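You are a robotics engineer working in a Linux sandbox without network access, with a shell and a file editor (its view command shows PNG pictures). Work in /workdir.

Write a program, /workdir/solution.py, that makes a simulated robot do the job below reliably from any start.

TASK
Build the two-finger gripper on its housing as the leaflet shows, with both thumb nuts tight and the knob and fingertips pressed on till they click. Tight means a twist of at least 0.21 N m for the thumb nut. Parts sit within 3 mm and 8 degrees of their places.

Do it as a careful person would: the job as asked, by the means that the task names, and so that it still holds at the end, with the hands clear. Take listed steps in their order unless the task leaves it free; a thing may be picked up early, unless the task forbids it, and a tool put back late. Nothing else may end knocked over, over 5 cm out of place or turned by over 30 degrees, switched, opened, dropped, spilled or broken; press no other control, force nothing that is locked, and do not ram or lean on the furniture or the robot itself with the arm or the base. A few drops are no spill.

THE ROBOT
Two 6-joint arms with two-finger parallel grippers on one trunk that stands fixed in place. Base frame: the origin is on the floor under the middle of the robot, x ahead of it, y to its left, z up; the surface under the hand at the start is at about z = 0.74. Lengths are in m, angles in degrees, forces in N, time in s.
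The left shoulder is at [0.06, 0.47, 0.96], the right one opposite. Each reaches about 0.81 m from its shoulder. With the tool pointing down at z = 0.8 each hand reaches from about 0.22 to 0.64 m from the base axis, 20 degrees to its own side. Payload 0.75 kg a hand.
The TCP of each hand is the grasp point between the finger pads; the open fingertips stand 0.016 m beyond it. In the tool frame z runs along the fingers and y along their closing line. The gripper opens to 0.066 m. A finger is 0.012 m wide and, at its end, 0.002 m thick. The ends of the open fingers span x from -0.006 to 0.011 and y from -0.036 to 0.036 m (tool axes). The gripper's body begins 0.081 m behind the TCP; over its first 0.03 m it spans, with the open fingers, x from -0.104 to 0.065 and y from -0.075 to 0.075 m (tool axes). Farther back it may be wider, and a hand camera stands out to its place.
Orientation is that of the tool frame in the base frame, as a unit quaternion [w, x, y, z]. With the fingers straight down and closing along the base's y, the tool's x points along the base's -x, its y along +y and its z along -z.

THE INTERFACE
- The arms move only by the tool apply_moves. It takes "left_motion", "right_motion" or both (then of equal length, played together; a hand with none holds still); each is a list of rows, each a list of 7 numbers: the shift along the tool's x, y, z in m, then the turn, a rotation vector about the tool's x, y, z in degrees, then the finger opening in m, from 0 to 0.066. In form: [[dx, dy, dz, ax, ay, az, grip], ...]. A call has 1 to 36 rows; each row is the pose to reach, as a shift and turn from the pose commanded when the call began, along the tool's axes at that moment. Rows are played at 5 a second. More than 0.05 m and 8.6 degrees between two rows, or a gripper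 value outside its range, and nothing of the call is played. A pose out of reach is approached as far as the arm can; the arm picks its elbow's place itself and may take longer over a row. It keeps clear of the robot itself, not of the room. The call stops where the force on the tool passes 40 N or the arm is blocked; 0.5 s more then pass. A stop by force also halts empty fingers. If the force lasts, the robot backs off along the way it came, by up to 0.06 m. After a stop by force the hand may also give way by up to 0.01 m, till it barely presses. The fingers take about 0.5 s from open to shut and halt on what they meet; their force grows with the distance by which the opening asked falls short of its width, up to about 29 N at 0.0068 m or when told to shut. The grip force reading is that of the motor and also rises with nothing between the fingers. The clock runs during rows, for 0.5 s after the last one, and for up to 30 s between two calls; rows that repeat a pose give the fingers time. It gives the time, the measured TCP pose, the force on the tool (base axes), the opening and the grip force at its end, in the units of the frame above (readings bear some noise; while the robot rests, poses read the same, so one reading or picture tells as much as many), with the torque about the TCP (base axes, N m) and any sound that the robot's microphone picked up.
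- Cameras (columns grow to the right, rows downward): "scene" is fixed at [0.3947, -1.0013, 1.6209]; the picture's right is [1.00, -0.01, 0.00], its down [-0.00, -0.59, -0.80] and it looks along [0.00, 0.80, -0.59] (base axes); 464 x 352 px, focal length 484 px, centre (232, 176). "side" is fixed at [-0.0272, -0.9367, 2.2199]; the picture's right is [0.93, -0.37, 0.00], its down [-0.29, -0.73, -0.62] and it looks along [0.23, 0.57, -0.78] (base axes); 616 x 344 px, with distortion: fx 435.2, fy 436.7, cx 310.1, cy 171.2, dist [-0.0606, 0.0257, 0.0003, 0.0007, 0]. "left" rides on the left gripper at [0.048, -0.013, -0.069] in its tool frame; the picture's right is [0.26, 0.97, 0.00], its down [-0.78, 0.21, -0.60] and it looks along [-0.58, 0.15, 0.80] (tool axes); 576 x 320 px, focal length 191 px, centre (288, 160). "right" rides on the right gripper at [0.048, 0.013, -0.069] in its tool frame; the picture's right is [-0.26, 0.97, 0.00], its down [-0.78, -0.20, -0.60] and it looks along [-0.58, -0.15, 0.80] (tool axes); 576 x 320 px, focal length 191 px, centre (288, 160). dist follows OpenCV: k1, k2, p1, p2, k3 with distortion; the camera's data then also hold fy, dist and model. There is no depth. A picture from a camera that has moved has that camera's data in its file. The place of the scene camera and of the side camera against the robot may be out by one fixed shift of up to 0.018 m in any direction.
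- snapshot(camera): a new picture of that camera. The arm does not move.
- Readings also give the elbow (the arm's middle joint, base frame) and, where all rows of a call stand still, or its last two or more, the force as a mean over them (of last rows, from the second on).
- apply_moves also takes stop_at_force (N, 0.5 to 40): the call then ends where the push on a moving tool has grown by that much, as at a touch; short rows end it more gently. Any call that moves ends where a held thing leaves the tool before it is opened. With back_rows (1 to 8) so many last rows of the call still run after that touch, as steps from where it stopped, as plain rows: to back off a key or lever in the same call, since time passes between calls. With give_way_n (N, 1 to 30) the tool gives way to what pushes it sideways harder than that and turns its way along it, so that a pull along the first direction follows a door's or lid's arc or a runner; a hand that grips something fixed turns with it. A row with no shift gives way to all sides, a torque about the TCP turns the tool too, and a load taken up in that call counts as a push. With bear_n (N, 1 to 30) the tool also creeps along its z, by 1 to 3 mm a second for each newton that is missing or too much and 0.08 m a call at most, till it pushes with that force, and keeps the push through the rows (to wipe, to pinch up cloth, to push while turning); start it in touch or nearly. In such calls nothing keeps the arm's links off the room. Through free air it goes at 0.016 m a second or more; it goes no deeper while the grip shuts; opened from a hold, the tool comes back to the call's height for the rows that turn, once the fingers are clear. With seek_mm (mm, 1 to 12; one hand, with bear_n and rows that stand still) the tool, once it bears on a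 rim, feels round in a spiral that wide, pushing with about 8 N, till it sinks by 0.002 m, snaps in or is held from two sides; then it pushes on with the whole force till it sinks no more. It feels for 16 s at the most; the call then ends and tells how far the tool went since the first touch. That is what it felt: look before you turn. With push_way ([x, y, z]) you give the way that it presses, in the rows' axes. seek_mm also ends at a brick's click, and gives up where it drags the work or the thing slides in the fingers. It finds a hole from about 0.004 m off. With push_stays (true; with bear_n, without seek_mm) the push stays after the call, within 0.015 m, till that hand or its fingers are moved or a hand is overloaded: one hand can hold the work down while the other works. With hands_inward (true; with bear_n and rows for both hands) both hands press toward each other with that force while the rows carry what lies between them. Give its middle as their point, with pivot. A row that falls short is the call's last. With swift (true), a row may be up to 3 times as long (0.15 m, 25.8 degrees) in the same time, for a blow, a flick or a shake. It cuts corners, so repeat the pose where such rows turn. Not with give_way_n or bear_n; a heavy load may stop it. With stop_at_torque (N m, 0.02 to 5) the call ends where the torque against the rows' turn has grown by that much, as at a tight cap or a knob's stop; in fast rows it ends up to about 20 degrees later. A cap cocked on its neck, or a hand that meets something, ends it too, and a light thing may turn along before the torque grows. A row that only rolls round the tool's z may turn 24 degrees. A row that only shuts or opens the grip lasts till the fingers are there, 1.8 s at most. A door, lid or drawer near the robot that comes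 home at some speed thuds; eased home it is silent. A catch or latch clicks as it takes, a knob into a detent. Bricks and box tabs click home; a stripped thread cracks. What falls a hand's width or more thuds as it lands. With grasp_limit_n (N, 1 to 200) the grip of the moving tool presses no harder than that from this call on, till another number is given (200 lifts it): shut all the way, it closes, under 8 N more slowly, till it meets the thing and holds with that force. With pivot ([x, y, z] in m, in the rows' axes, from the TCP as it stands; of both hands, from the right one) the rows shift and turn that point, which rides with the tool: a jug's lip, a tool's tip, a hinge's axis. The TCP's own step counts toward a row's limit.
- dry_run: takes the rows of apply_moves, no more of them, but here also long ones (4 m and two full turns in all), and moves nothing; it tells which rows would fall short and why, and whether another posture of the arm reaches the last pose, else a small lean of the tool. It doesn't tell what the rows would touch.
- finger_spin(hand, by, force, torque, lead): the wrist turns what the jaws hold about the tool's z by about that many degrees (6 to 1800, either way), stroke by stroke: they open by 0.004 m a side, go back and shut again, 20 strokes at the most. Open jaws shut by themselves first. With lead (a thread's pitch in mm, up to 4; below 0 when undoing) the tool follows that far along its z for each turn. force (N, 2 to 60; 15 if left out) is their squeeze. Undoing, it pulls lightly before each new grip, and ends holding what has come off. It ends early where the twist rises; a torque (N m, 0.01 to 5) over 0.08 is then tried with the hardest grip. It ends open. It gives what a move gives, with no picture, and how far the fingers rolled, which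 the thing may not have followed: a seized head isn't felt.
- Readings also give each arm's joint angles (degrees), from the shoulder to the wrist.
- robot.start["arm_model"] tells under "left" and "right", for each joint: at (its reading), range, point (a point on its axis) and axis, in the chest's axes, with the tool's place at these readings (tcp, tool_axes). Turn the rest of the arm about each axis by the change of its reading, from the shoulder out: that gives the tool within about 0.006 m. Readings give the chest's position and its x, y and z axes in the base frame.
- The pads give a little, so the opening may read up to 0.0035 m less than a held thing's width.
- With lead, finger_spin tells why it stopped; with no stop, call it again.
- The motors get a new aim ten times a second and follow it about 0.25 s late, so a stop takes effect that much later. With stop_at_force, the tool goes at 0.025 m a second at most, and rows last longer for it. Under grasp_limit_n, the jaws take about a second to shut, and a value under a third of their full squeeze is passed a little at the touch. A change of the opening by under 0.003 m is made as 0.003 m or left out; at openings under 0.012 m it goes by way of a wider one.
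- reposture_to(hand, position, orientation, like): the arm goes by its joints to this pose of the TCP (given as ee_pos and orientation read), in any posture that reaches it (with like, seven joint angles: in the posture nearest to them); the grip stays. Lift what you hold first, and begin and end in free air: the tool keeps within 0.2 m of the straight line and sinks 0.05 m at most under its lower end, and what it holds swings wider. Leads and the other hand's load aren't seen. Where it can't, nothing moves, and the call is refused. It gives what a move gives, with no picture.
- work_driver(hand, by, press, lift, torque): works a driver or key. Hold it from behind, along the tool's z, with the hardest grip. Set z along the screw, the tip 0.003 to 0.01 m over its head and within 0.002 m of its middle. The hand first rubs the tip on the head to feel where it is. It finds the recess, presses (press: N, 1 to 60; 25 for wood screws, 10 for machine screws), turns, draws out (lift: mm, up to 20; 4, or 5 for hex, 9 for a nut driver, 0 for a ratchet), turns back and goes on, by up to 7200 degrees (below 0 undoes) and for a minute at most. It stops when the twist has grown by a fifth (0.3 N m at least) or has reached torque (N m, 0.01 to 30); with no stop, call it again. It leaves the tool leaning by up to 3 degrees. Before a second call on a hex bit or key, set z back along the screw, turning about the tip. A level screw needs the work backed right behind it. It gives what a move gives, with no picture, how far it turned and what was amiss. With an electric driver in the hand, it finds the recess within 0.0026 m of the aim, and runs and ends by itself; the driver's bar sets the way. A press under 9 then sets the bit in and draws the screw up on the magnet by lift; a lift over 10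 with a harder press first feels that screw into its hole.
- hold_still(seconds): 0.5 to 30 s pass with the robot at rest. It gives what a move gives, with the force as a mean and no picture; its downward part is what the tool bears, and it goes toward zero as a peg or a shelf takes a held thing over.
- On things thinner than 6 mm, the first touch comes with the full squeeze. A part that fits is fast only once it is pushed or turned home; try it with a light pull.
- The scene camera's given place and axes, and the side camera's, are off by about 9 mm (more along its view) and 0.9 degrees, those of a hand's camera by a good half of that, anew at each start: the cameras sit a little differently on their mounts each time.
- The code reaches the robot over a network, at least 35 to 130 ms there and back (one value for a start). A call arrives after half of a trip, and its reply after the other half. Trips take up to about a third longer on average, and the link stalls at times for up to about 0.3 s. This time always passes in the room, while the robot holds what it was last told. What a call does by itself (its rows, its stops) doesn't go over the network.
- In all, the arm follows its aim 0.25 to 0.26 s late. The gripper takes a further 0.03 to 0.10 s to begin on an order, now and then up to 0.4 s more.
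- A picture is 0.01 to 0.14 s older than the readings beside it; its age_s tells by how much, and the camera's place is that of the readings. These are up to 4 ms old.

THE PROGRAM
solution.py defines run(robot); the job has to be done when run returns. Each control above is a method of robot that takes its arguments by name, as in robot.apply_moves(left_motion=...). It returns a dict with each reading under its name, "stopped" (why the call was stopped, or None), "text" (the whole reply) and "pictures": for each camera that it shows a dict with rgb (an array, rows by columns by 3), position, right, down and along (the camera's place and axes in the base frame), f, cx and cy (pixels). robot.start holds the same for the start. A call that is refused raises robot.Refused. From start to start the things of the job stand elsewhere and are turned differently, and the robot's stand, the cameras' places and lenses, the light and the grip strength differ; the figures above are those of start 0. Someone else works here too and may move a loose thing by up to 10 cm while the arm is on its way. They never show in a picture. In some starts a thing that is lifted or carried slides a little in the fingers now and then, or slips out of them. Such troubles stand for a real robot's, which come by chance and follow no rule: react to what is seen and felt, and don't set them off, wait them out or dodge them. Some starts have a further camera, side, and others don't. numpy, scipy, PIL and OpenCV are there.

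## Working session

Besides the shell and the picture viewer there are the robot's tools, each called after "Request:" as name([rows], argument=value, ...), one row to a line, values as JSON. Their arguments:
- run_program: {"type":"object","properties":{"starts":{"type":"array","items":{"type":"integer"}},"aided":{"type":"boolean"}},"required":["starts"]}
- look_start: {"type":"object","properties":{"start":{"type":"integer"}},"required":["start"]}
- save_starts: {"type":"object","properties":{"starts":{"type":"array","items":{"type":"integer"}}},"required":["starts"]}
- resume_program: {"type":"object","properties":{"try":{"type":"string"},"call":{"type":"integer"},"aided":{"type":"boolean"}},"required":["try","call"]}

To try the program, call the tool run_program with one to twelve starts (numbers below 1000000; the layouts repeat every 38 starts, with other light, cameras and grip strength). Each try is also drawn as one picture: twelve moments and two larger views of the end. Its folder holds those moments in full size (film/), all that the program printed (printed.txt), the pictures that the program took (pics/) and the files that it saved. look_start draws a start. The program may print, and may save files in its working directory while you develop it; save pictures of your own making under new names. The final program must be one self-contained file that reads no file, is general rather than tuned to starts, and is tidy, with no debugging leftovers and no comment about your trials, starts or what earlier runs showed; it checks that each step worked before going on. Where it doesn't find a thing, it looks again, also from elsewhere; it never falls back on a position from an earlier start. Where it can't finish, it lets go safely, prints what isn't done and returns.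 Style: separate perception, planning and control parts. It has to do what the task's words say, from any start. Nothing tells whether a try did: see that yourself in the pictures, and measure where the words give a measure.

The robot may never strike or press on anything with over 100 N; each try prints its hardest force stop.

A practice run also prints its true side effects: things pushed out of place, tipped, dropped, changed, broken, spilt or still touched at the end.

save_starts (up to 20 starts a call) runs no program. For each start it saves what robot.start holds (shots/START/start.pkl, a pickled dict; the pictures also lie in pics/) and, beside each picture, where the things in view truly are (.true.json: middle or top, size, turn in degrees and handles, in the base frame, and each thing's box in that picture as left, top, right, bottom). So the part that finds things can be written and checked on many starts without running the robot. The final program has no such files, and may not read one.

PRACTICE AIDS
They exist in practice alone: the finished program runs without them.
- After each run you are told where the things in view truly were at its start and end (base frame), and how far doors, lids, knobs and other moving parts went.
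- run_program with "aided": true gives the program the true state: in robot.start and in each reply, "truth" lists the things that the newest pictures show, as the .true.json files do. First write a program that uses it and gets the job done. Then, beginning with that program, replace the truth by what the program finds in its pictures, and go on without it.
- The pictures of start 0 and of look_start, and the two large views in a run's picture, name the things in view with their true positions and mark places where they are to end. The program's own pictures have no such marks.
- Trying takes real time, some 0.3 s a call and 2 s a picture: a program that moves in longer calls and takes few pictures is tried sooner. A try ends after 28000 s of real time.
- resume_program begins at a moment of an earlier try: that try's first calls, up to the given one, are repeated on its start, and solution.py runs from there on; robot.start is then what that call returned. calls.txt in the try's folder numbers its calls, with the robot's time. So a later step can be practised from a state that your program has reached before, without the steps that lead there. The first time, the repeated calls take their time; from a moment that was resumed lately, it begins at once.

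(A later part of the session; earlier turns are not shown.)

View /workdir/v/m.png

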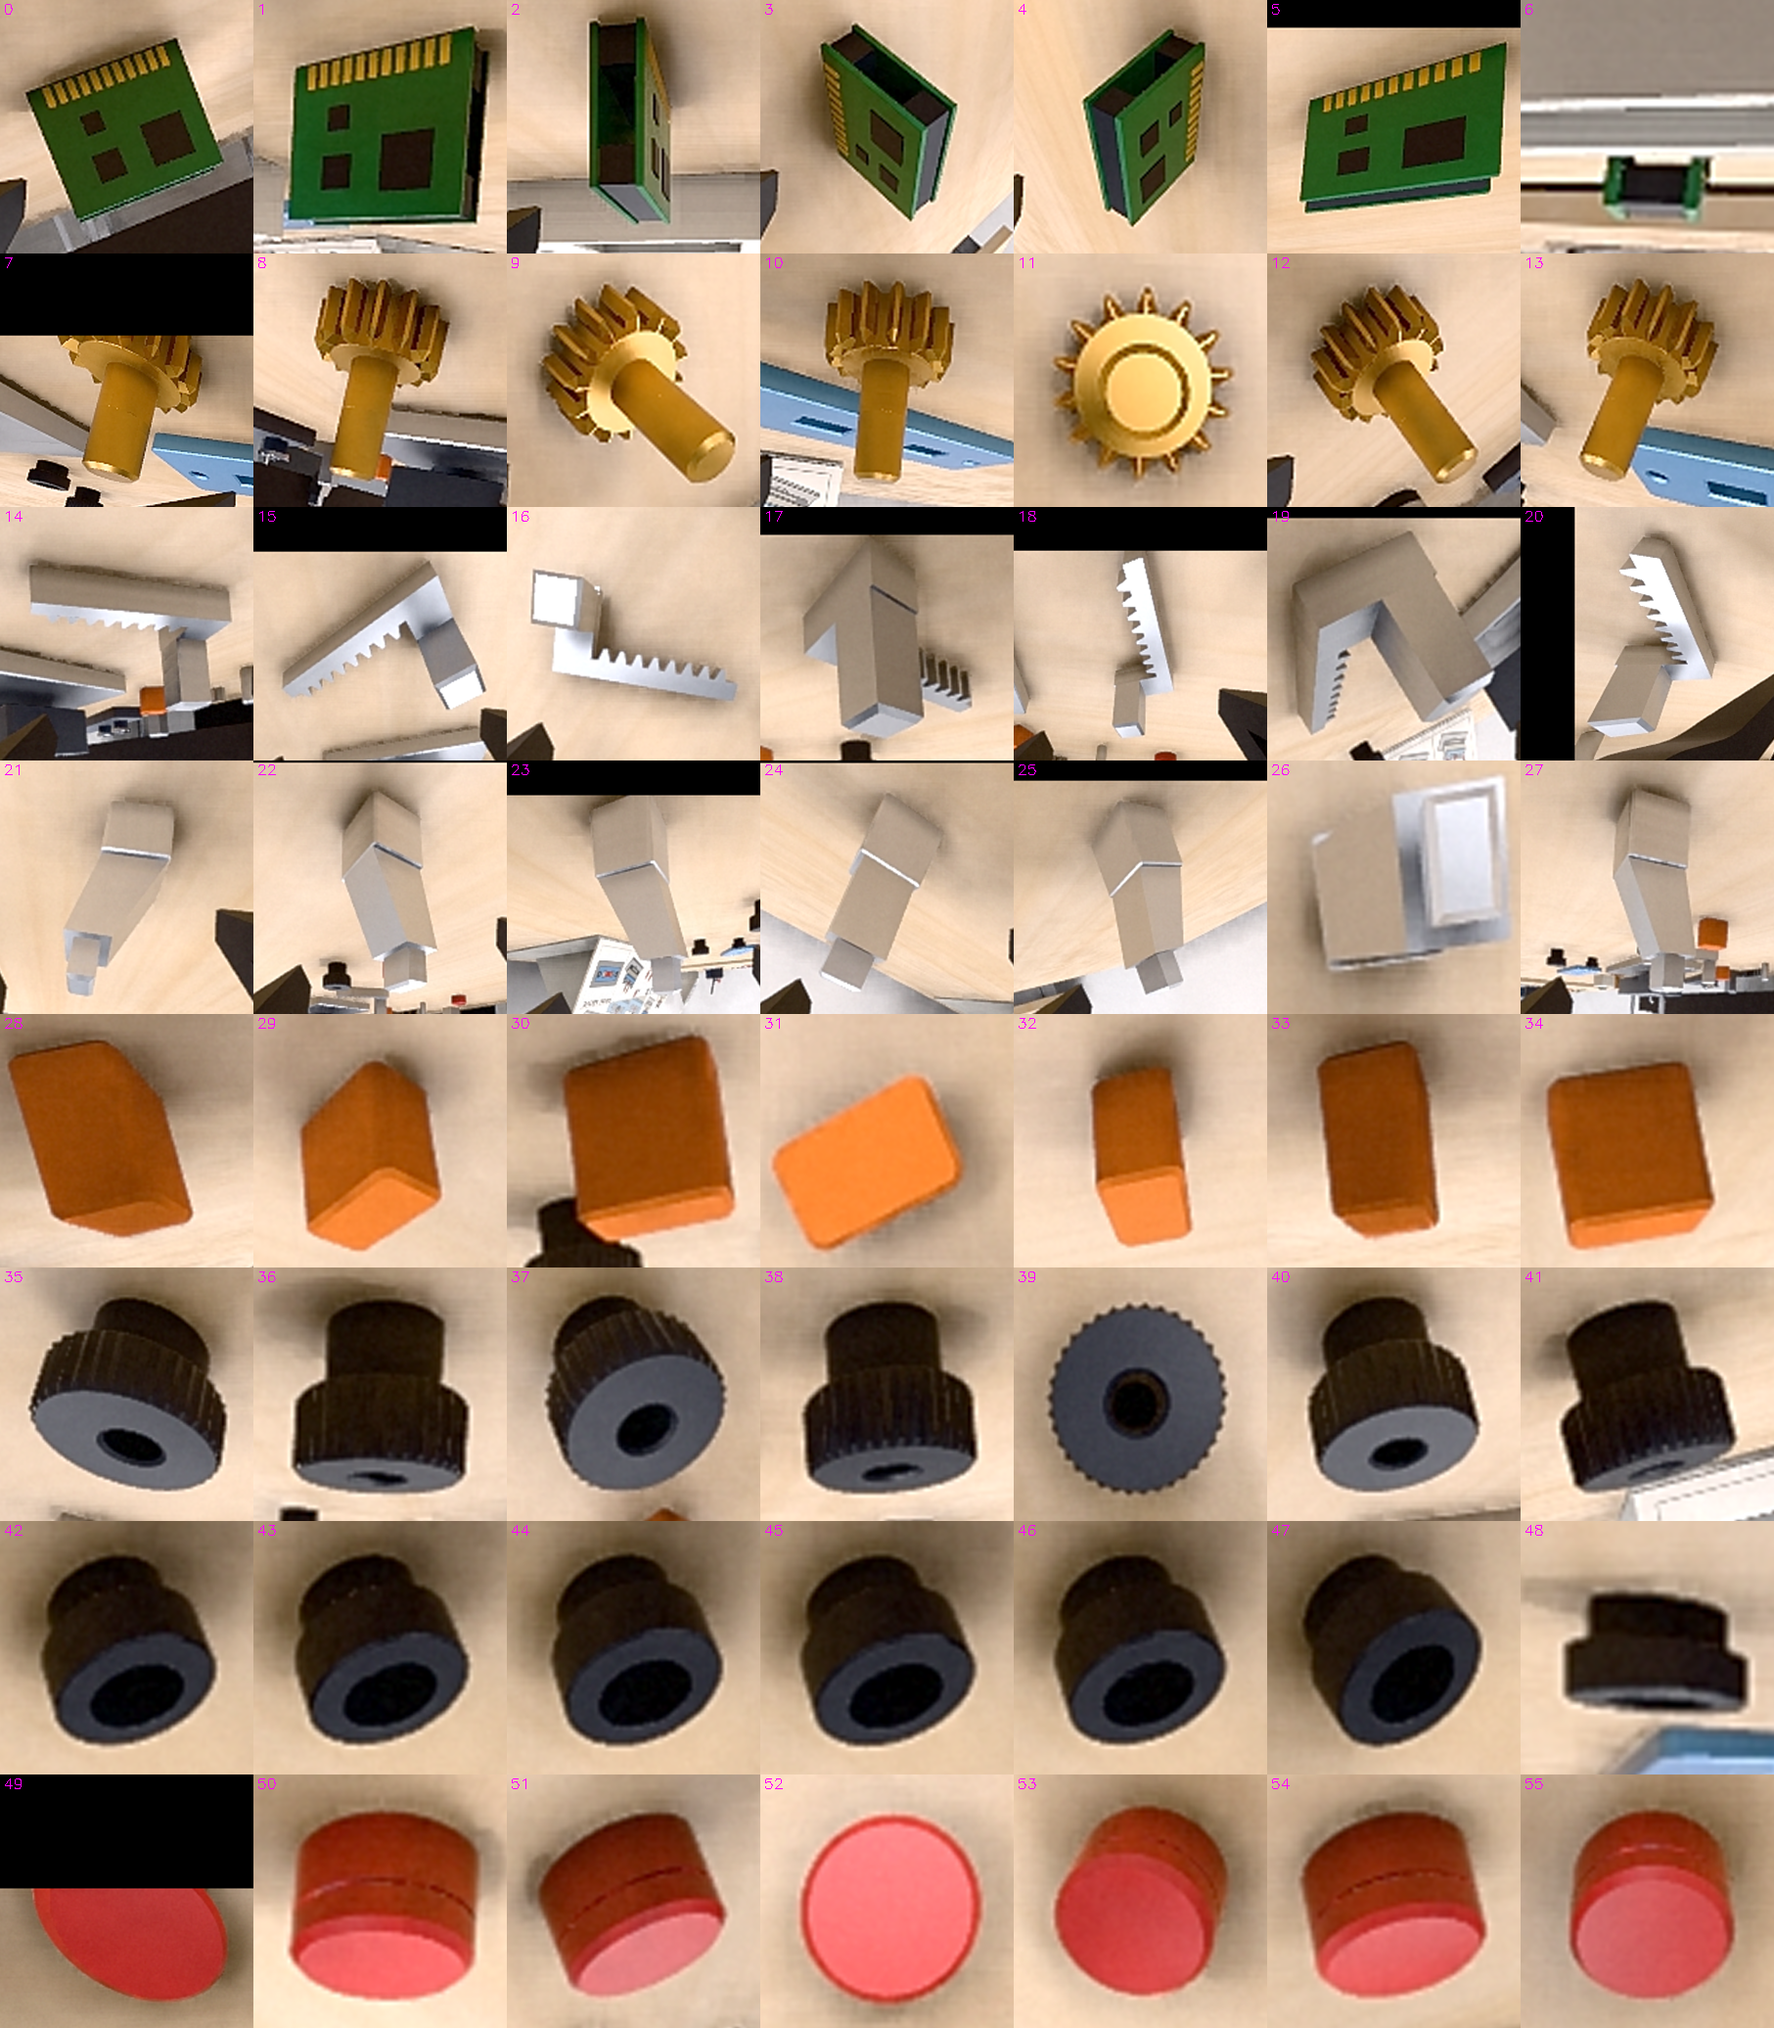

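```bash
cd /workdir; ls; ls src dev runs; wc -l src/* dev/*.py; cat src/a_geometry.py src/b_shapes.py src/c_hand.py src/d_kinematics.py
```

```text
dev
pics
runs
shots
solution.py
src
start0
v
dev:
S15.pkl
ba.py
ba1.pkl
base.py
crop.py
devlib.py
env.py
kinds.py
look.py
mk.sh
models.py
mont.py
params.json
t1.py
t2.py
t3.py
t4.py
t5.py
t6.py
t7.py
t8.py
t9.py
v0.py
x0.py
x1.py

runs:
003_start7
004_start0
005_start0
006_start0
007_start15
008_start15
008_start4
008_start7
009_start10
009_start15
009_start4
010_start15
011_start15
012_start15
012_start4
012_start7
013_start15
014_start15

src:
a_geometry.py
b_shapes.py
c_hand.py
d_kinematics.py
e_vision.py
g_planning.py
h_control.py
   75 src/a_geometry.py
  132 src/b_shapes.py
   48 src/c_hand.py
   77 src/d_kinematics.py
  324 src/e_vision.py
   84 src/g_planning.py
  148 src/h_control.py
   69 dev/ba.py
  104 dev/base.py
   11 dev/crop.py
   19 dev/devlib.py
   70 dev/env.py
    3 dev/kinds.py
   14 dev/look.py
   90 dev/models.py
   17 dev/mont.py
   10 dev/t1.py
    6 dev/t2.py
    5 dev/t3.py
   34 dev/t4.py
   23 dev/t5.py
   51 dev/t6.py
   13 dev/t7.py
   18 dev/t8.py
   10 dev/t9.py
   69 dev/v0.py
   48 dev/x0.py
    7 dev/x1.py
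 1579 total
import cv2
import numpy as np
from scipy.spatial.transform import Rotation

MM = 1e-3
UP = np.array([0.0, 0.0, 1.0])


# ======================================================================================
# Geometry
# ======================================================================================

def unit(v):
    v = np.asarray(v, float)
    return v / np.maximum(np.linalg.norm(v, axis=-1, keepdims=True), 1e-12)


def turn(vector):
    """Rotation matrix of a rotation vector in radians."""
    return cv2.Rodrigues(np.array(vector, float))[0]


def turn_of(R):
    return Rotation.from_matrix(R[:3, :3]).as_rotvec()


def frame(p=(0, 0, 0), R=None):
    T = np.eye(4)
    T[:3, 3] = p
    if R is not None:
        T[:3, :3] = R
    return T


def about_z(degrees, p=(0, 0, 0)):
    return frame(p, turn(UP * np.radians(degrees)))


def inverse(T):
    return frame(-T[:3, :3].T @ T[:3, 3], T[:3, :3].T)


def carry(T, points):
    return np.asarray(points, float) @ T[:3, :3].T + T[:3, 3]


def twisted(T, twist, centre=(0, 0, 0)):
    """T shifted by twist[:3] and turned by twist[3:] about centre, all in the outer frame."""
    R = turn(twist[3:])
    return frame(R @ (T[:3, 3] - centre) + centre + twist[:3], R @ T[:3, :3])


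def twist_between(A, B, centre):
    """The twist about centre that takes A to B."""
    M = B @ inverse(A)
    return np.r_[carry(M, centre) - centre, turn_of(M)]


def yaw_of(T):
    return np.degrees(np.arctan2(T[1, 0] - T[0, 1], T[0, 0] + T[1, 1]))


def tilt_of(T):
    return np.degrees(np.arccos(np.clip(T[2, 2], -1, 1)))


def wrap(degrees, period=360.0):
    return (degrees + period / 2) % period - period / 2


def cross(a, b):
    a, b = np.asarray(a), np.asarray(b)
    return np.stack([a[..., 1] * b[..., 2] - a[..., 2] * b[..., 1],
                     a[..., 2] * b[..., 0] - a[..., 0] * b[..., 2],
                     a[..., 0] * b[..., 1] - a[..., 1] * b[..., 0]], -1)


# ======================================================================================
# Solid models (sizes in mm)
# ======================================================================================

def disc(diameter, z, x=0.0, y=0.0, sides=32):
    a = np.arange(sides) * 2 * np.pi / sides
    r = diameter / 2 * (1 + (np.pi / sides) ** 2 / 3)
    return np.c_[x + r * np.cos(a), y + r * np.sin(a), np.full(sides, float(z))]


def rect(length, width, z, x=0.0, y=0.0, corner=0.0):
    points = []
    for k, (sx, sy) in enumerate(((1, 1), (-1, 1), (-1, -1), (1, -1))):
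        for a in np.radians(90 * k + (np.linspace(0, 90, 5) if corner else np.zeros(1))):
            points.append([x + sx * (length / 2 - corner) + corner * np.cos(a),
                           y + sy * (width / 2 - corner) + corner * np.sin(a), z])
    return np.array(points)


class Solid:
    """A convex body lofted through rings of points from the bottom up, with its colour and its holes."""

    def __init__(self, colour, *rings, holes=()):
        self.colour = colour
        self.rings = np.array(rings, float) * MM
        self.holes = holes
        a, b = self.rings[:-1], self.rings[1:]
        self.sides = unit(cross(np.roll(b, -1, 1) - a, b - np.roll(a, -1, 1)))
        self.caps = [sign * unit(cross(r, np.roll(r, -1, 0)).sum(0))
                     for sign, r in ((-1, self.rings[0]), (1, self.rings[-1]))]
        self.corners = self.rings.reshape(-1, 3)
        self.middle = (self.corners.min(0) + self.corners.max(0)) / 2
        self.radius = np.linalg.norm(self.corners - self.middle, axis=1).max()
        self.normals = np.vstack([self.sides.reshape(-1, 3)] + self.caps)
        self.offsets = (self.corners @ self.normals.T).max(0)

    def edges(self, hollow=False):
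        """Both ends of each edge and the outward normals of the faces that meet in it."""
        rings, count = self.rings, self.rings.shape[1]
        sides = -self.sides if hollow else self.sides
        faces = np.concatenate([np.tile(self.caps[0], (1, count, 1)), sides, np.tile(self.caps[1], (1, count, 1))])
        level = rings, np.roll(rings, -1, 1), faces[:-1], faces[1:]
        rising = rings[:-1], rings[1:], sides, np.roll(sides, 1, 1)
        return [np.vstack([a.reshape(-1, 3), b.reshape(-1, 3)]) for a, b in zip(level, rising)]

    def span(self, origin, ways, grow=0.0):
        """Where the rays origin + t * ways enter and leave the body, and the face that they enter by."""
        rate = ways @ self.normals.T
        rate[np.abs(rate) < 1e-12] = 1e-12
        t = (self.offsets + grow - self.normals @ origin) / rate
        entries = np.where(rate < 0, t, -np.inf)
        return entries.max(1), np.where(rate > 0, t, np.inf).min(1), entries.argmax(1)


class Shape:
    """Several solids as one rigid thing, with sample points along all its edges."""

    def __init__(self, *solids, spacing=1.5, marked=None):
        """marked picks, from the samples' places in mm, those that pictures are to be searched for."""
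        self.solids = solids
        groups = [(s.edges(), k) for k, s in enumerate(solids)]
        groups += [(h.edges(hollow=True), k) for k, s in enumerate(solids) for h in s.holes]
        a, b, n1, n2 = (np.vstack([g[i] for g, _ in groups]) for i in range(4))
        owner = np.concatenate([np.full(len(g[0]), k) for g, k in groups])
        length = np.linalg.norm(b - a, axis=1)
        counts = np.maximum(np.round(length / (spacing * MM)), 1).astype(int)
        edge = np.repeat(np.arange(len(a)), counts)
        along = np.concatenate([(np.arange(n) + 0.5) / n for n in counts])
        self.steps = ((b - a) / counts[:, None])[edge]
        self.points = a[edge] + (b - a)[edge] * along[:, None]
        self.n1, self.n2, self.owner = n1[edge], n2[edge], owner[edge]
        self.crease = (self.n1 * self.n2).sum(1) < np.cos(np.radians(28))
        self.marked = marked(*(self.points / MM).T) if marked else np.ones(len(self.points), bool)
        self.corners = np.vstack([s.corners for s in solids])
        self.low, self.high = self.corners.min(0), self.corners.max(0)
        self.middle = (self.low + self.high) / 2
        self.radius = np.linalg.norm(self.corners - self.middle, axis=1).max()

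    def outline(self, eye):
        """Which samples lie on a silhouette or on a crease that faces the eye, and which on a silhouette."""
        rays = self.points - eye
        front1, front2 = (rays * self.n1).sum(1) < 0, (rays * self.n2).sum(1) < 0
        return (front1 ^ front2) | (self.crease & (front1 | front2)), front1 ^ front2

    def hides(self, eye, points, grow=-0.15 * MM):
        """Which points this shape hides from the eye (both in the shape's frame)."""
        hidden = np.zeros(len(points), bool)
        ways = points - eye
        far = np.linalg.norm(ways, axis=1)
        ways = ways / far[:, None]
        for solid in self.solids:
            offset = solid.middle - eye
            depth, reach = ways @ offset, solid.radius + abs(grow)
            near = np.flatnonzero(~hidden & (offset @ offset - depth ** 2 < reach ** 2) & (depth - reach < far))
            if not len(near):
                continue
            enter, leave, _ = solid.span(eye, ways[near], grow)
            leave = np.minimum(leave, far[near])
            hit = (enter < leave) & (leave > 0)
            near, enter, leave = near[hit], enter[hit], leave[hit]
            solid_there = np.ones(len(near), bool)
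            for hole in solid.holes if len(near) else ():
                first, last, _ = hole.span(eye, ways[near], 0.15 * MM)
                solid_there &= ~((first <= enter) & (last >= leave))
            hidden[near[solid_there]] = True
        return hidden


def cylinder(colour, diameter, z0, z1, x=0.0, y=0.0, top=0.0, foot=0.0, holes=(), sides=32):
    """An upright cylinder whose top and foot may be chamfered."""
    profile = [(diameter - 2 * foot, z0)] * bool(foot) + [(diameter, z0 + foot), (diameter, z1 - top)]
    profile += [(diameter - 2 * top, z1)] * bool(top)
    return Solid(colour, *[disc(d, z, x, y, sides) for d, z in profile], holes=holes)


def block(colour, length, width, z0, z1, x=0.0, y=0.0, top=0.0, corner=0.0, holes=()):
    """An upright box whose corners may be rounded and whose top may be chamfered."""
    profile = [(0, z0), (0, z1 - top)] + [(top, z1)] * bool(top)
    return Solid(colour, *[rect(length - 2 * c, width - 2 * c, z, x, y, max(corner - c, 0.1) if corner else 0)
                           for c, z in profile], holes=holes)


def bore(diameter, z0, z1, x=0.0, y=0.0, lead=0.0):
    return cylinder(None, diameter, z0, z1, x, y, sides=24) if not lead else Solid(
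        None, *[disc(d, z, x, y, 24) for d, z in ((diameter, z0), (diameter, z1 - lead), (diameter + 2 * lead, z1))])


def slot(length, width, z0, z1, x=0.0, y=0.0, lead=0.0):
    return Solid(None, *[rect(length + 2 * c, width + 2 * c, z, x, y)
                         for c, z in [(0, z0), (0, z1 - lead)] + [(lead, z1)] * bool(lead)])


# ======================================================================================
# The robot's hand (tool axes, mm)
# ======================================================================================

JAW_TIP = 16.0
# Sections through a finger: z, then from and to in x, then from and to in y beyond the opening.
JAW_WEDGE = ((-30, -17.6, 18.0, 4.6, 22.0), (JAW_TIP, -1.1, 8.6, 0.0, 2.0))
JAW_ROOT = ((-56, -25, 22, 6.0, 24.0), (-44, -22, 29, 5.0, 24.0), (-33, -18, 27, 4.0, 23.0), (-19, -12, 15.6, 3.0, 18.0))
# Boxes round the rest of the hand: from and to in x, y and z.
HAND_BOXES = ((-24, 24, -76, 76, -112, -79), (-105, -50, -24, 24, -135, -79), (24, 66, -28, 28, -110, -62),
              (-26, 26, -60, 60, -80, -56), (-36, 36, -40, 40, -235, -112))


def jaw_shape(way):
    """A finger as pictures show it; only the long straight edges of its tapering end are searched for."""
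    def loft(sections):
        return Solid("black", *[rect(x1 - x0, y1 - y0, z, (x0 + x1) / 2, way * (y0 + y1) / 2) for z, x0, x1, y0, y1 in sections])

    def marked(x, y, z):
        inner = way * y < (JAW_TIP - z) * 0.1 + 0.3
        return (z > -16) & np.where(x > 8, ~inner, inner)

    return Shape(loft(JAW_WEDGE), loft(JAW_ROOT), marked=marked)


JAW, OTHER_JAW = jaw_shape(1), jaw_shape(-1)


def box_points(x0, x1, y0, y1, z0, z1, spacing):
    axes = [np.linspace(a, b, int(np.ceil((b - a) / spacing)) + 1) for a, b in ((x0, x1), (y0, y1), (z0, z1))]
    grid = np.stack(np.meshgrid(*axes), -1).reshape(-1, 3)
    return grid[((grid == grid.min(0)) | (grid == grid.max(0))).any(1)]


def jaw_points():
    points = []
    for sections, levels in ((JAW_WEDGE, np.arange(JAW_TIP, -20, -4)), (JAW_ROOT, np.arange(-20, -57, -6))):
        table = np.array(sections, float)
        for z in levels:
            x0, x1, y0, y1 = (np.interp(z, table[:, 0], table[:, k]) for k in range(1, 5))
            points.append(box_points(x0, x1, y0, y1, z, z, 4 if z > -20 else 7))
    return np.vstack(points) * MM


JAW_POINTS = jaw_points()
BODY_POINTS = np.vstack([box_points(*box, 14) for box in HAND_BOXES]) * MM


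# ======================================================================================
# Kinematics (joint angles in degrees, signed alike for both arms)
# ======================================================================================

TABLE = 0.74
SHOULDERS = {"left": np.array([0.06, 0.47, 0.96]), "right": np.array([0.06, -0.47, 0.96])}
UPPER_ARM, FOREARM, HAND_LENGTH = np.array([0.06, 0.0, 0.3]), 0.3, 0.1997
JOINT_LOW = np.array([-110.0, -95.0, 11.3, -165.0, 15.0, -170.0])
JOINT_HIGH = np.array([110.0, 66.0, 170.0, 165.0, 122.0, 170.0])
TOOL_DOWN = np.diag([-1.0, 1.0, -1.0])
FULL_OPENING = 0.066


def axis_turn(axis, degrees):
    a = np.radians(degrees)
    R = np.zeros(np.shape(a) + (3, 3))
    i, j = (axis + 1) % 3, (axis + 2) % 3
    R[..., axis, axis] = 1
    R[..., i, i] = R[..., j, j] = np.cos(a)
    R[..., j, i] = np.sin(a)
    R[..., i, j] = -np.sin(a)
    return R


def chain(side, q):
    """The tool's pose, and a point and the direction of each joint's axis. q may hold many postures."""
    q = np.asarray(q, float)
    R, p = np.eye(3), np.broadcast_to(SHOULDERS[side], q.shape[:-1] + (3,))
    points, axes = [], []
    for k, (axis, link) in enumerate(zip((2, 1, 1, 2, 1, 2), (0 * UP, UPPER_ARM, FOREARM * UP, 0 * UP, 0 * UP, HAND_LENGTH * UP))):
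        R = R @ axis_turn(axis, q[..., k])
        points.append(p)
        axes.append(R[..., axis])
        p = p + R @ link
    T = np.zeros(q.shape[:-1] + (4, 4))
    T[..., :3, :3], T[..., :3, 3], T[..., 3, 3] = R, p, 1
    return T, np.stack(points, -2), np.stack(axes, -2)


def forward(side, q):
    return chain(side, q)[0]


def jacobian(side, q, centre):
    """Twist of the tool about centre for each radian of each joint."""
    _, points, axes = chain(side, q)
    return np.hstack([cross(axes, centre - points), axes]).T


def wrist_distance(side, T):
    return np.linalg.norm(T[..., :3, 3] - HAND_LENGTH * T[..., :3, 2] - SHOULDERS[side], axis=-1)


def backward(side, T):
    """Joint angles for a tool pose, elbow up. Out of reach, the arm stretches toward it."""
    w = T[..., :3, 3] - HAND_LENGTH * T[..., :3, 2] - SHOULDERS[side]
    upper, kink = np.linalg.norm(UPPER_ARM), np.arctan2(UPPER_ARM[0], UPPER_ARM[2])
    bend = np.arccos(np.clip(((w ** 2).sum(-1) - upper ** 2 - FOREARM ** 2) / (2 * upper * FOREARM), -1, 1))
    waist = np.degrees(np.arctan2(w[..., 1], w[..., 0]))
    shoulder = np.degrees(np.arctan2(np.hypot(w[..., 0], w[..., 1]), w[..., 2]) - kink
                          - np.arctan2(FOREARM * np.sin(bend), upper + FOREARM * np.cos(bend)))
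    elbow = np.degrees(bend + kink)
    M = np.swapaxes(axis_turn(2, waist) @ axis_turn(1, shoulder + elbow), -1, -2) @ T[..., :3, :3]
    wrist = np.degrees([np.arctan2(M[..., 1, 2], M[..., 0, 2]), np.arccos(np.clip(M[..., 2, 2], -1, 1)),
                        np.arctan2(M[..., 2, 1], -M[..., 2, 0])])
    return np.stack([waist, shoulder, elbow, *wrist], -1)


def leaning(heading, lean):
    """Orientation of a tool that points down and leans toward a heading; its fingers close level."""
    return axis_turn(2, heading) @ axis_turn(1, -np.asarray(lean, float)) @ TOOL_DOWN


def raised(T, height):
    return frame(UP * height) @ T
```

```bash
cd /workdir; cat src/e_vision.py
```

```text
# ======================================================================================
# Perception: pictures and edges
# ======================================================================================

def picture_pose(picture):
    u, _, v = np.linalg.svd(np.array([picture["right"], picture["down"], picture["along"]], float).T)
    return frame(picture["position"], u @ v)


class View:
    """One picture of a hand camera, with the arm's readings and the camera's best known pose."""

    def __init__(self, picture, arm):
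        self.arm, self.q, self.opening = arm, arm.q.copy(), arm.opening
        self.read_pose = picture_pose(picture) @ inverse(arm.read_mount)
        self.rgb = np.asarray(picture["rgb"])[..., :3]
        self.size = np.array(self.rgb.shape[1::-1])
        self.focal, self.centre = picture["f"], np.array([picture["cx"], picture["cy"]]) - 0.5
        white = max(float(np.percentile(self.rgb[::4, ::4].max(2), 85)), 40.0)
        self.tones = cv2.GaussianBlur((self.rgb.astype(np.float32) * (0.9 / white)) ** 0.6, (0, 0), 0.6)
        self.refresh()

    def refresh(self):
        self.tool = self.arm.corrected(self.q, self.read_pose)
        self.T = self.tool @ self.arm.mount
        self.eye = self.T[:3, 3]

    def project(self, points):
        P = (points - self.eye) @ self.T[:3, :3]
        return P[..., :2] / np.maximum(P[..., 2:], 1e-3) * self.focal + self.centre

    def contains(self, pixels, margin=3):
        return ((pixels > margin) & (pixels < self.size - 1 - margin)).all(-1)

    def rays(self, pixels):
        flat = (np.asarray(pixels, float) - self.centre) / self.focal
        return np.concatenate([flat, np.ones(flat.shape[:-1] + (1,))], -1) @ self.T[:3, :3].T

    def on_level(self, pixels, z):
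        rays = self.rays(pixels)
        return self.eye + rays * ((z - self.eye[2]) / np.minimum(rays[..., 2:], -1e-3))

    def jaws(self):
        return [(JAW, self.tool @ about_z(0, (0, self.opening / 2, 0))),
                (OTHER_JAW, self.tool @ about_z(0, (0, -self.opening / 2, 0)))]


def hidden_by(eye, points, bodies, grow):
    """Which points are hidden from the eye by one of the bodies, each a shape and its pose."""
    hidden = np.zeros(len(points), bool)
    if not len(points):
        return hidden
    ways = unit(points - eye)
    axis = unit(ways.mean(0))
    spread, far = np.arccos(np.clip((ways @ axis).min(), -1, 1)), np.linalg.norm(points - eye, axis=1).max()
    for shape, T in bodies:
        offset = carry(T, shape.middle) - eye
        distance, radius = np.linalg.norm(offset), shape.radius + grow
        if distance > radius and (distance - radius > far or np.arccos(np.clip(offset @ axis / distance, -1, 1))
                                  > spread + np.arcsin(radius / distance)):
            continue
        back, open_ = inverse(T), np.flatnonzero(~hidden)
        hidden[open_] = shape.hides(carry(back, eye), carry(back, points[open_]), grow)
    return hidden


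def visible_samples(view, shape, T, bodies):
    """The edge samples of a shape that show in a view."""
    eye = carry(inverse(T), view.eye)
    chosen = np.flatnonzero(shape.outline(eye)[0] & shape.marked)
    chosen = chosen[view.contains(view.project(carry(T, shape.points[chosen])))]
    chosen = chosen[~shape.hides(eye, shape.points[chosen])]
    return chosen[~hidden_by(view.eye, carry(T, shape.points[chosen]), bodies, 0.6 * MM)]


class Probe:
    """The picture's edges across each visible edge sample of a posed shape."""

    def __init__(self, view, shape, T, chosen, reach):
        self.chosen = chosen
        self.points = carry(T, shape.points[chosen])
        self.pixels = view.project(self.points)
        along = (view.project(self.points + 0.01 * shape.steps[chosen] @ T[:3, :3].T) - self.pixels) * 100
        self.weights = np.minimum(np.linalg.norm(along, axis=1) / 2.5, 1)
        along = unit(along)
        self.across = np.c_[-along[:, 1], along[:, 0]]
        P = (self.points - view.eye) @ view.T[:3, :3]
        slope = np.c_[self.across, -(self.across * P[:, :2]).sum(1) / P[:, 2]] * (view.focal / P[:, 2:])
        self.slope = slope @ view.T[:3, :3].T
        offsets = np.arange(-reach - 1, reach + 1.01, 0.5)
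        lines = self.pixels[:, None] + self.across[:, None] * offsets[:, None]
        profile = sum(cv2.remap(view.tones, (lines + k * along[:, None]).astype(np.float32), None, cv2.INTER_LINEAR,
                                borderMode=cv2.BORDER_REPLICATE) for k in (-0.8, 0, 0.8)) / 3
        change = np.linalg.norm(profile[:, 2:] - profile[:, :-2], axis=2)
        before, at, after = change[:, :-2], change[:, 1:-1], change[:, 2:]
        peaks = np.where((at > before) & (at >= after), at, 0)
        best = np.argsort(-peaks, 1)[:, :4]
        before, at, after, peaks = (np.take_along_axis(a, best, 1) for a in (before, at, after, peaks))
        self.found = offsets[2:-2][best] + (peaks > 0) * 0.25 * (before - after) / np.minimum(before - 2 * at + after, -1e-9)
        self.strength = peaks ** 2 / (peaks ** 2 + 0.05 ** 2) * np.minimum(1, 1.5 * peaks / (peaks[:, :1] + 1e-6))

    def rates(self, centre):
        """Pixels that each sample moves across its edge for a twist of the shape about centre."""
        return np.c_[self.slope, cross(self.points - centre, self.slope)]

    def match(self, shift, sigma):
        """For samples moved by shift: where their edges lie, and how far that is trusted."""
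        likely = self.strength * np.exp(-0.5 * ((self.found - shift[:, None]) / sigma) ** 2)
        total = likely.sum(1)
        return ((likely * self.found).sum(1) / (total + 1e-9),
                self.weights * (self.strength * likely).sum(1) / (total + 0.15))


# ======================================================================================
# Perception: one filter for the arms' calibration and the poses of all things
# ======================================================================================

def spread(shift, angle):
    """Six standard deviations from mm and degrees, each one number or three."""
    return np.r_[np.ones(3) * shift * MM, np.ones(3) * np.radians(angle)]


def twist_map(R, origin, centre):
    """Turns a twist about origin in the axes R into a twist about centre in the base frame."""
    M = np.zeros((6, 6))
    M[:3, :3] = M[3:, 3:] = R
    M[:3, 3:] = cross(R.T, centre - origin).T
    return M


class Thing:
    """A part or fixture. Its pose is kept against its parent: the table (None), an arm or the housing."""

    def __init__(self, kind, local, slot):
        self.kind, self.shape, self.local, self.slot = kind, kind.shape, local, slot
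        self.parent = None
        self.lost = False

    def pose(self, view=None):
        if self.parent is None:
            return self.local
        return (view.tool if view and view.arm is self.parent else self.parent.pose()) @ self.local


class Fit:
    """How well a thing's edges agreed with a picture."""

    def __init__(self, seen=0.0, quality=0.0):
        self.seen, self.quality = seen, quality


class Scene:
    """Keeps the things' poses and the arms' calibration, with their joint covariance."""

    SCALES = ((40, 18.0), (24, 10.0), (14, 5.0), (7, 2.5), (4, 1.2), (3, 0.8))
    JOINT_DOUBT = np.radians([1.2, 1.0, 1.0, 2.5, 1.5, 2.5])
    JOINT_DRIFT = np.radians([0.02, 0.04, 0.06, 0.08, 0.08, 0.05])

    def __init__(self, arms):
        self.arms, self.things = arms, []
        self.slots = {arm: np.arange(12) + 12 * k for k, arm in enumerate(arms)}
        self.P = np.diag(np.tile(np.r_[self.JOINT_DOUBT, spread(4.5, 0.6)], len(arms)) ** 2)
        self.last_posture = {arm: arm.q.copy() for arm in arms}

    def add(self, kind, pose, doubt):
        thing = Thing(kind, pose, np.arange(6) + len(self.P))
        self.P = np.pad(self.P, (0, 6))
        self.things.append(thing)
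        self.put(thing, None, pose, doubt)
        return thing

    def put(self, thing, parent, local, doubt):
        """Sets a thing's pose anew."""
        thing.parent, thing.local, thing.lost = parent, local, False
        self.P[thing.slot], self.P[:, thing.slot] = 0, 0
        self.loosen(thing, doubt)

    def loosen(self, thing, doubt, axes=np.eye(3)):
        """Allows for a thing having moved; axes are those of the doubt in its parent's frame."""
        M = twist_map(axes, 0 * UP, 0 * UP) * doubt
        self.P[np.ix_(thing.slot, thing.slot)] += M @ M.T

    def hand_over(self, thing, parent):
        """Gives a thing another parent where it stands."""
        pose, base = thing.pose(), parent.pose() if parent else np.eye(4)
        F = np.eye(len(self.P))
        F[thing.slot] = twist_map(base[:3, :3].T, 0 * UP, 0 * UP) @ (self.motion(thing, pose[:3, 3]) - self.motion(parent, pose[:3, 3]))
        self.P = F @ self.P @ F.T
        thing.parent, thing.local = parent, inverse(base) @ pose

    def motion(self, body, centre, view=None):
        """The twist of a thing or an arm's tool about centre for each entry of the state."""
        M = np.zeros((6, len(self.P)))
        if isinstance(body, Thing):
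            M = self.motion(body.parent, centre, view)
            pose = body.pose(view)
            M[:, body.slot] = twist_map(pose[:3, :3] @ body.local[:3, :3].T, pose[:3, 3], centre)
        elif body is not None:
            q = view.q if view and view.arm is body else body.q
            M[:, self.slots[body][:6]] = jacobian(body.side, q + body.offsets, centre)
        return M

    def shift(self, x):
        for arm, slot in self.slots.items():
            arm.offsets = arm.offsets + np.degrees(x[slot[:6]])
            arm.mount = twisted(arm.mount, x[slot[6:]], arm.mount[:3, 3])
        for thing in self.things:
            thing.local = twisted(thing.local, x[thing.slot], thing.local[:3, 3])

    def pin(self, thing, error, doubt):
        """Takes in that a thing's pose in the base frame lacks the twist error, known to within doubt."""
        A = self.motion(thing, thing.pose()[:3, 3])
        gain = self.P @ A.T @ np.linalg.inv(A @ self.P @ A.T + np.diag(doubt ** 2))
        self.shift(gain @ error)
        self.P = self.P - gain @ A @ self.P
        self.P = (self.P + self.P.T) / 2

    def bodies(self, view, but=None):
        return [(t.shape, t.pose(view)) for t in self.things if t is not but and not t.lost] + view.jaws()

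    def _model(self, view, targets):
        """For the targets' twists against the camera: their poses, Jacobian and what the state leaves unexplained."""
        poses = [target.pose(view) if isinstance(target, Thing) else view.jaws()[target][1] for target in targets]
        shapes = [target.shape if isinstance(target, Thing) else view.jaws()[target][0] for target in targets]
        A, wobble, noise, centres = [], [], np.zeros((6 * len(targets),) * 2), []
        for k, (target, shape, pose) in enumerate(zip(targets, shapes, poses)):
            body = target if isinstance(target, Thing) else view.arm
            centre = carry(pose, shape.middle)
            camera = self.motion(view.arm, centre, view)
            camera[:, self.slots[view.arm][6:]] = twist_map(view.tool[:3, :3], view.eye, centre)
            A.append(self.motion(body, centre, view) - camera)
            rides = body is view.arm or body.parent is view.arm
            wobble.append(twist_map(np.eye(3), view.tool[:3, 3], centre) * spread(0.25, 0.08) * (not rides))
            distance, ray = np.linalg.norm(centre - view.eye), unit(centre - view.eye)
            blur = 0.25 * distance / view.focal + 0.05 * MM
            block = np.diag(np.repeat([blur, blur / shape.radius], 3) ** 2)
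            block[:3, :3] += np.outer(ray, ray) * (1.2 * blur * distance / shape.radius) ** 2
            noise[6 * k:6 * k + 6, 6 * k:6 * k + 6] = block
            centres.append(centre)
        wobble = np.vstack(wobble)
        return shapes, poses, centres, np.vstack(A), noise + wobble @ wobble.T

    def _fit(self, view, targets):
        """Fits the targets from coarse to fine; moves the state and returns what it takes to finish or undo that."""
        moved, extra = np.zeros(len(self.P)), np.zeros((len(targets), 6))
        fits, probes = [Fit() for _ in targets], [None] * len(targets)
        scales = None
        while scales is None or scales:
            view.refresh()
            shapes, poses, centres, A, noise = self._model(view, targets)
            S = A @ self.P @ A.T + noise
            if scales is None:
                doubts = [view.focal * np.sqrt(np.trace(S[6 * k:6 * k + 3, 6 * k:6 * k + 3]) / 3 + np.trace(
                    S[6 * k + 3:6 * k + 6, 6 * k + 3:6 * k + 6]) * shapes[k].radius ** 2 / 12) / np.linalg.norm(c - view.eye)
                    for k, c in enumerate(centres)]
                scales = [s for s in self.SCALES if s[1] <= max(1.6 * max(doubts), 1.3)] + [self.SCALES[-1]]
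            reach, sigma = scales.pop(0)
            rates = []
            for k, target in enumerate(targets):
                pose, probes[k] = twisted(poses[k], extra[k], centres[k]), None
                if sigma <= max(2.5 * doubts[k], 2.5):
                    others = [b for b in self.bodies(view, target) if b[0] is not shapes[k] or isinstance(target, Thing)]
                    chosen = visible_samples(view, shapes[k], pose, others)
                    if len(chosen) >= 6:
                        probes[k] = Probe(view, shapes[k], pose, chosen[::2] if sigma > 2 and len(chosen) > 150 else chosen, reach)
                rates.append(probes[k] and probes[k].rates(centres[k]))
            prior, r = np.linalg.inv(S), extra.copy()
            for _ in range(6):
                H, b = prior.copy(), -prior @ A @ moved
                for k, (probe, J) in enumerate(zip(probes, rates)):
                    if probe:
                        found, weight = probe.match(J @ (r[k] - extra[k]), sigma)
                        fits[k] = Fit(probe.weights.sum(), weight.sum() / probe.weights.sum())
                        weighted = J.T * (weight * 0.35 / sigma ** 2)
                        H[6 * k:6 * k + 6, 6 * k:6 * k + 6] += weighted @ J
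                        b[6 * k:6 * k + 6] += weighted @ (found + J @ extra[k])
                    else:
                        fits[k] = Fit()
                r = np.linalg.solve(H, b).reshape(-1, 6)
            pull = prior @ (r.ravel() + A @ moved)
            step = self.P @ A.T @ pull - moved
            self.shift(step)
            moved, extra = moved + step, (noise @ pull).reshape(-1, 6)
        gain = self.P @ A.T
        return fits, self.P - gain @ (prior - prior @ np.linalg.solve(H, prior)) @ gain.T

    def state(self):
        return ([(a.offsets, a.mount) for a in self.arms], [(t.parent, t.local, t.lost) for t in self.things], self.P.copy())

    def restore(self, state):
        for arm, (offsets, mount) in zip(self.arms, state[0]):
            arm.offsets, arm.mount = offsets, mount
        for thing, (parent, local, lost) in zip(self.things, state[1]):
            thing.parent, thing.local, thing.lost = parent, local, lost
        self.P = state[2].copy()

    def in_view(self, view, within):
        near = [t for t in self.things if not t.lost and t.parent not in [a for a in self.arms if a is not view.arm]]
        middles = [carry(t.pose(view), t.shape.middle) for t in near]
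        return [t for t, m in zip(near, middles) if np.linalg.norm(m - view.eye) < within + 2 * t.shape.radius
                and view.contains(view.project(m), -view.focal * t.shape.radius / np.linalg.norm(m - view.eye))]

    def observe(self, view, things=None, least=0.42):
        """Takes a picture in. Things that don't fit it are left as they were. Returns the fit of each."""
        travel = np.abs(view.q - self.last_posture[view.arm]).sum()
        self.last_posture[view.arm] = view.q
        slot = self.slots[view.arm][:6]
        self.P[slot, slot] += self.JOINT_DRIFT ** 2 * travel / 60
        view.refresh()
        targets = [0, 1] + list(self.in_view(view, 0.28) if things is None else things)
        before, results = self.state(), {}
        while targets:
            fits, P = self._fit(view, targets)
            results.update(zip(targets, fits))
            good = [t for t, fit in zip(targets, fits) if fit.quality >= least or not fit.seen]
            if len(good) == len(targets):
                self.P = (P + P.T) / 2
                break
            self.restore(before)
            targets = [t for t in good if results[t].seen]
        view.refresh()
        return results
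```

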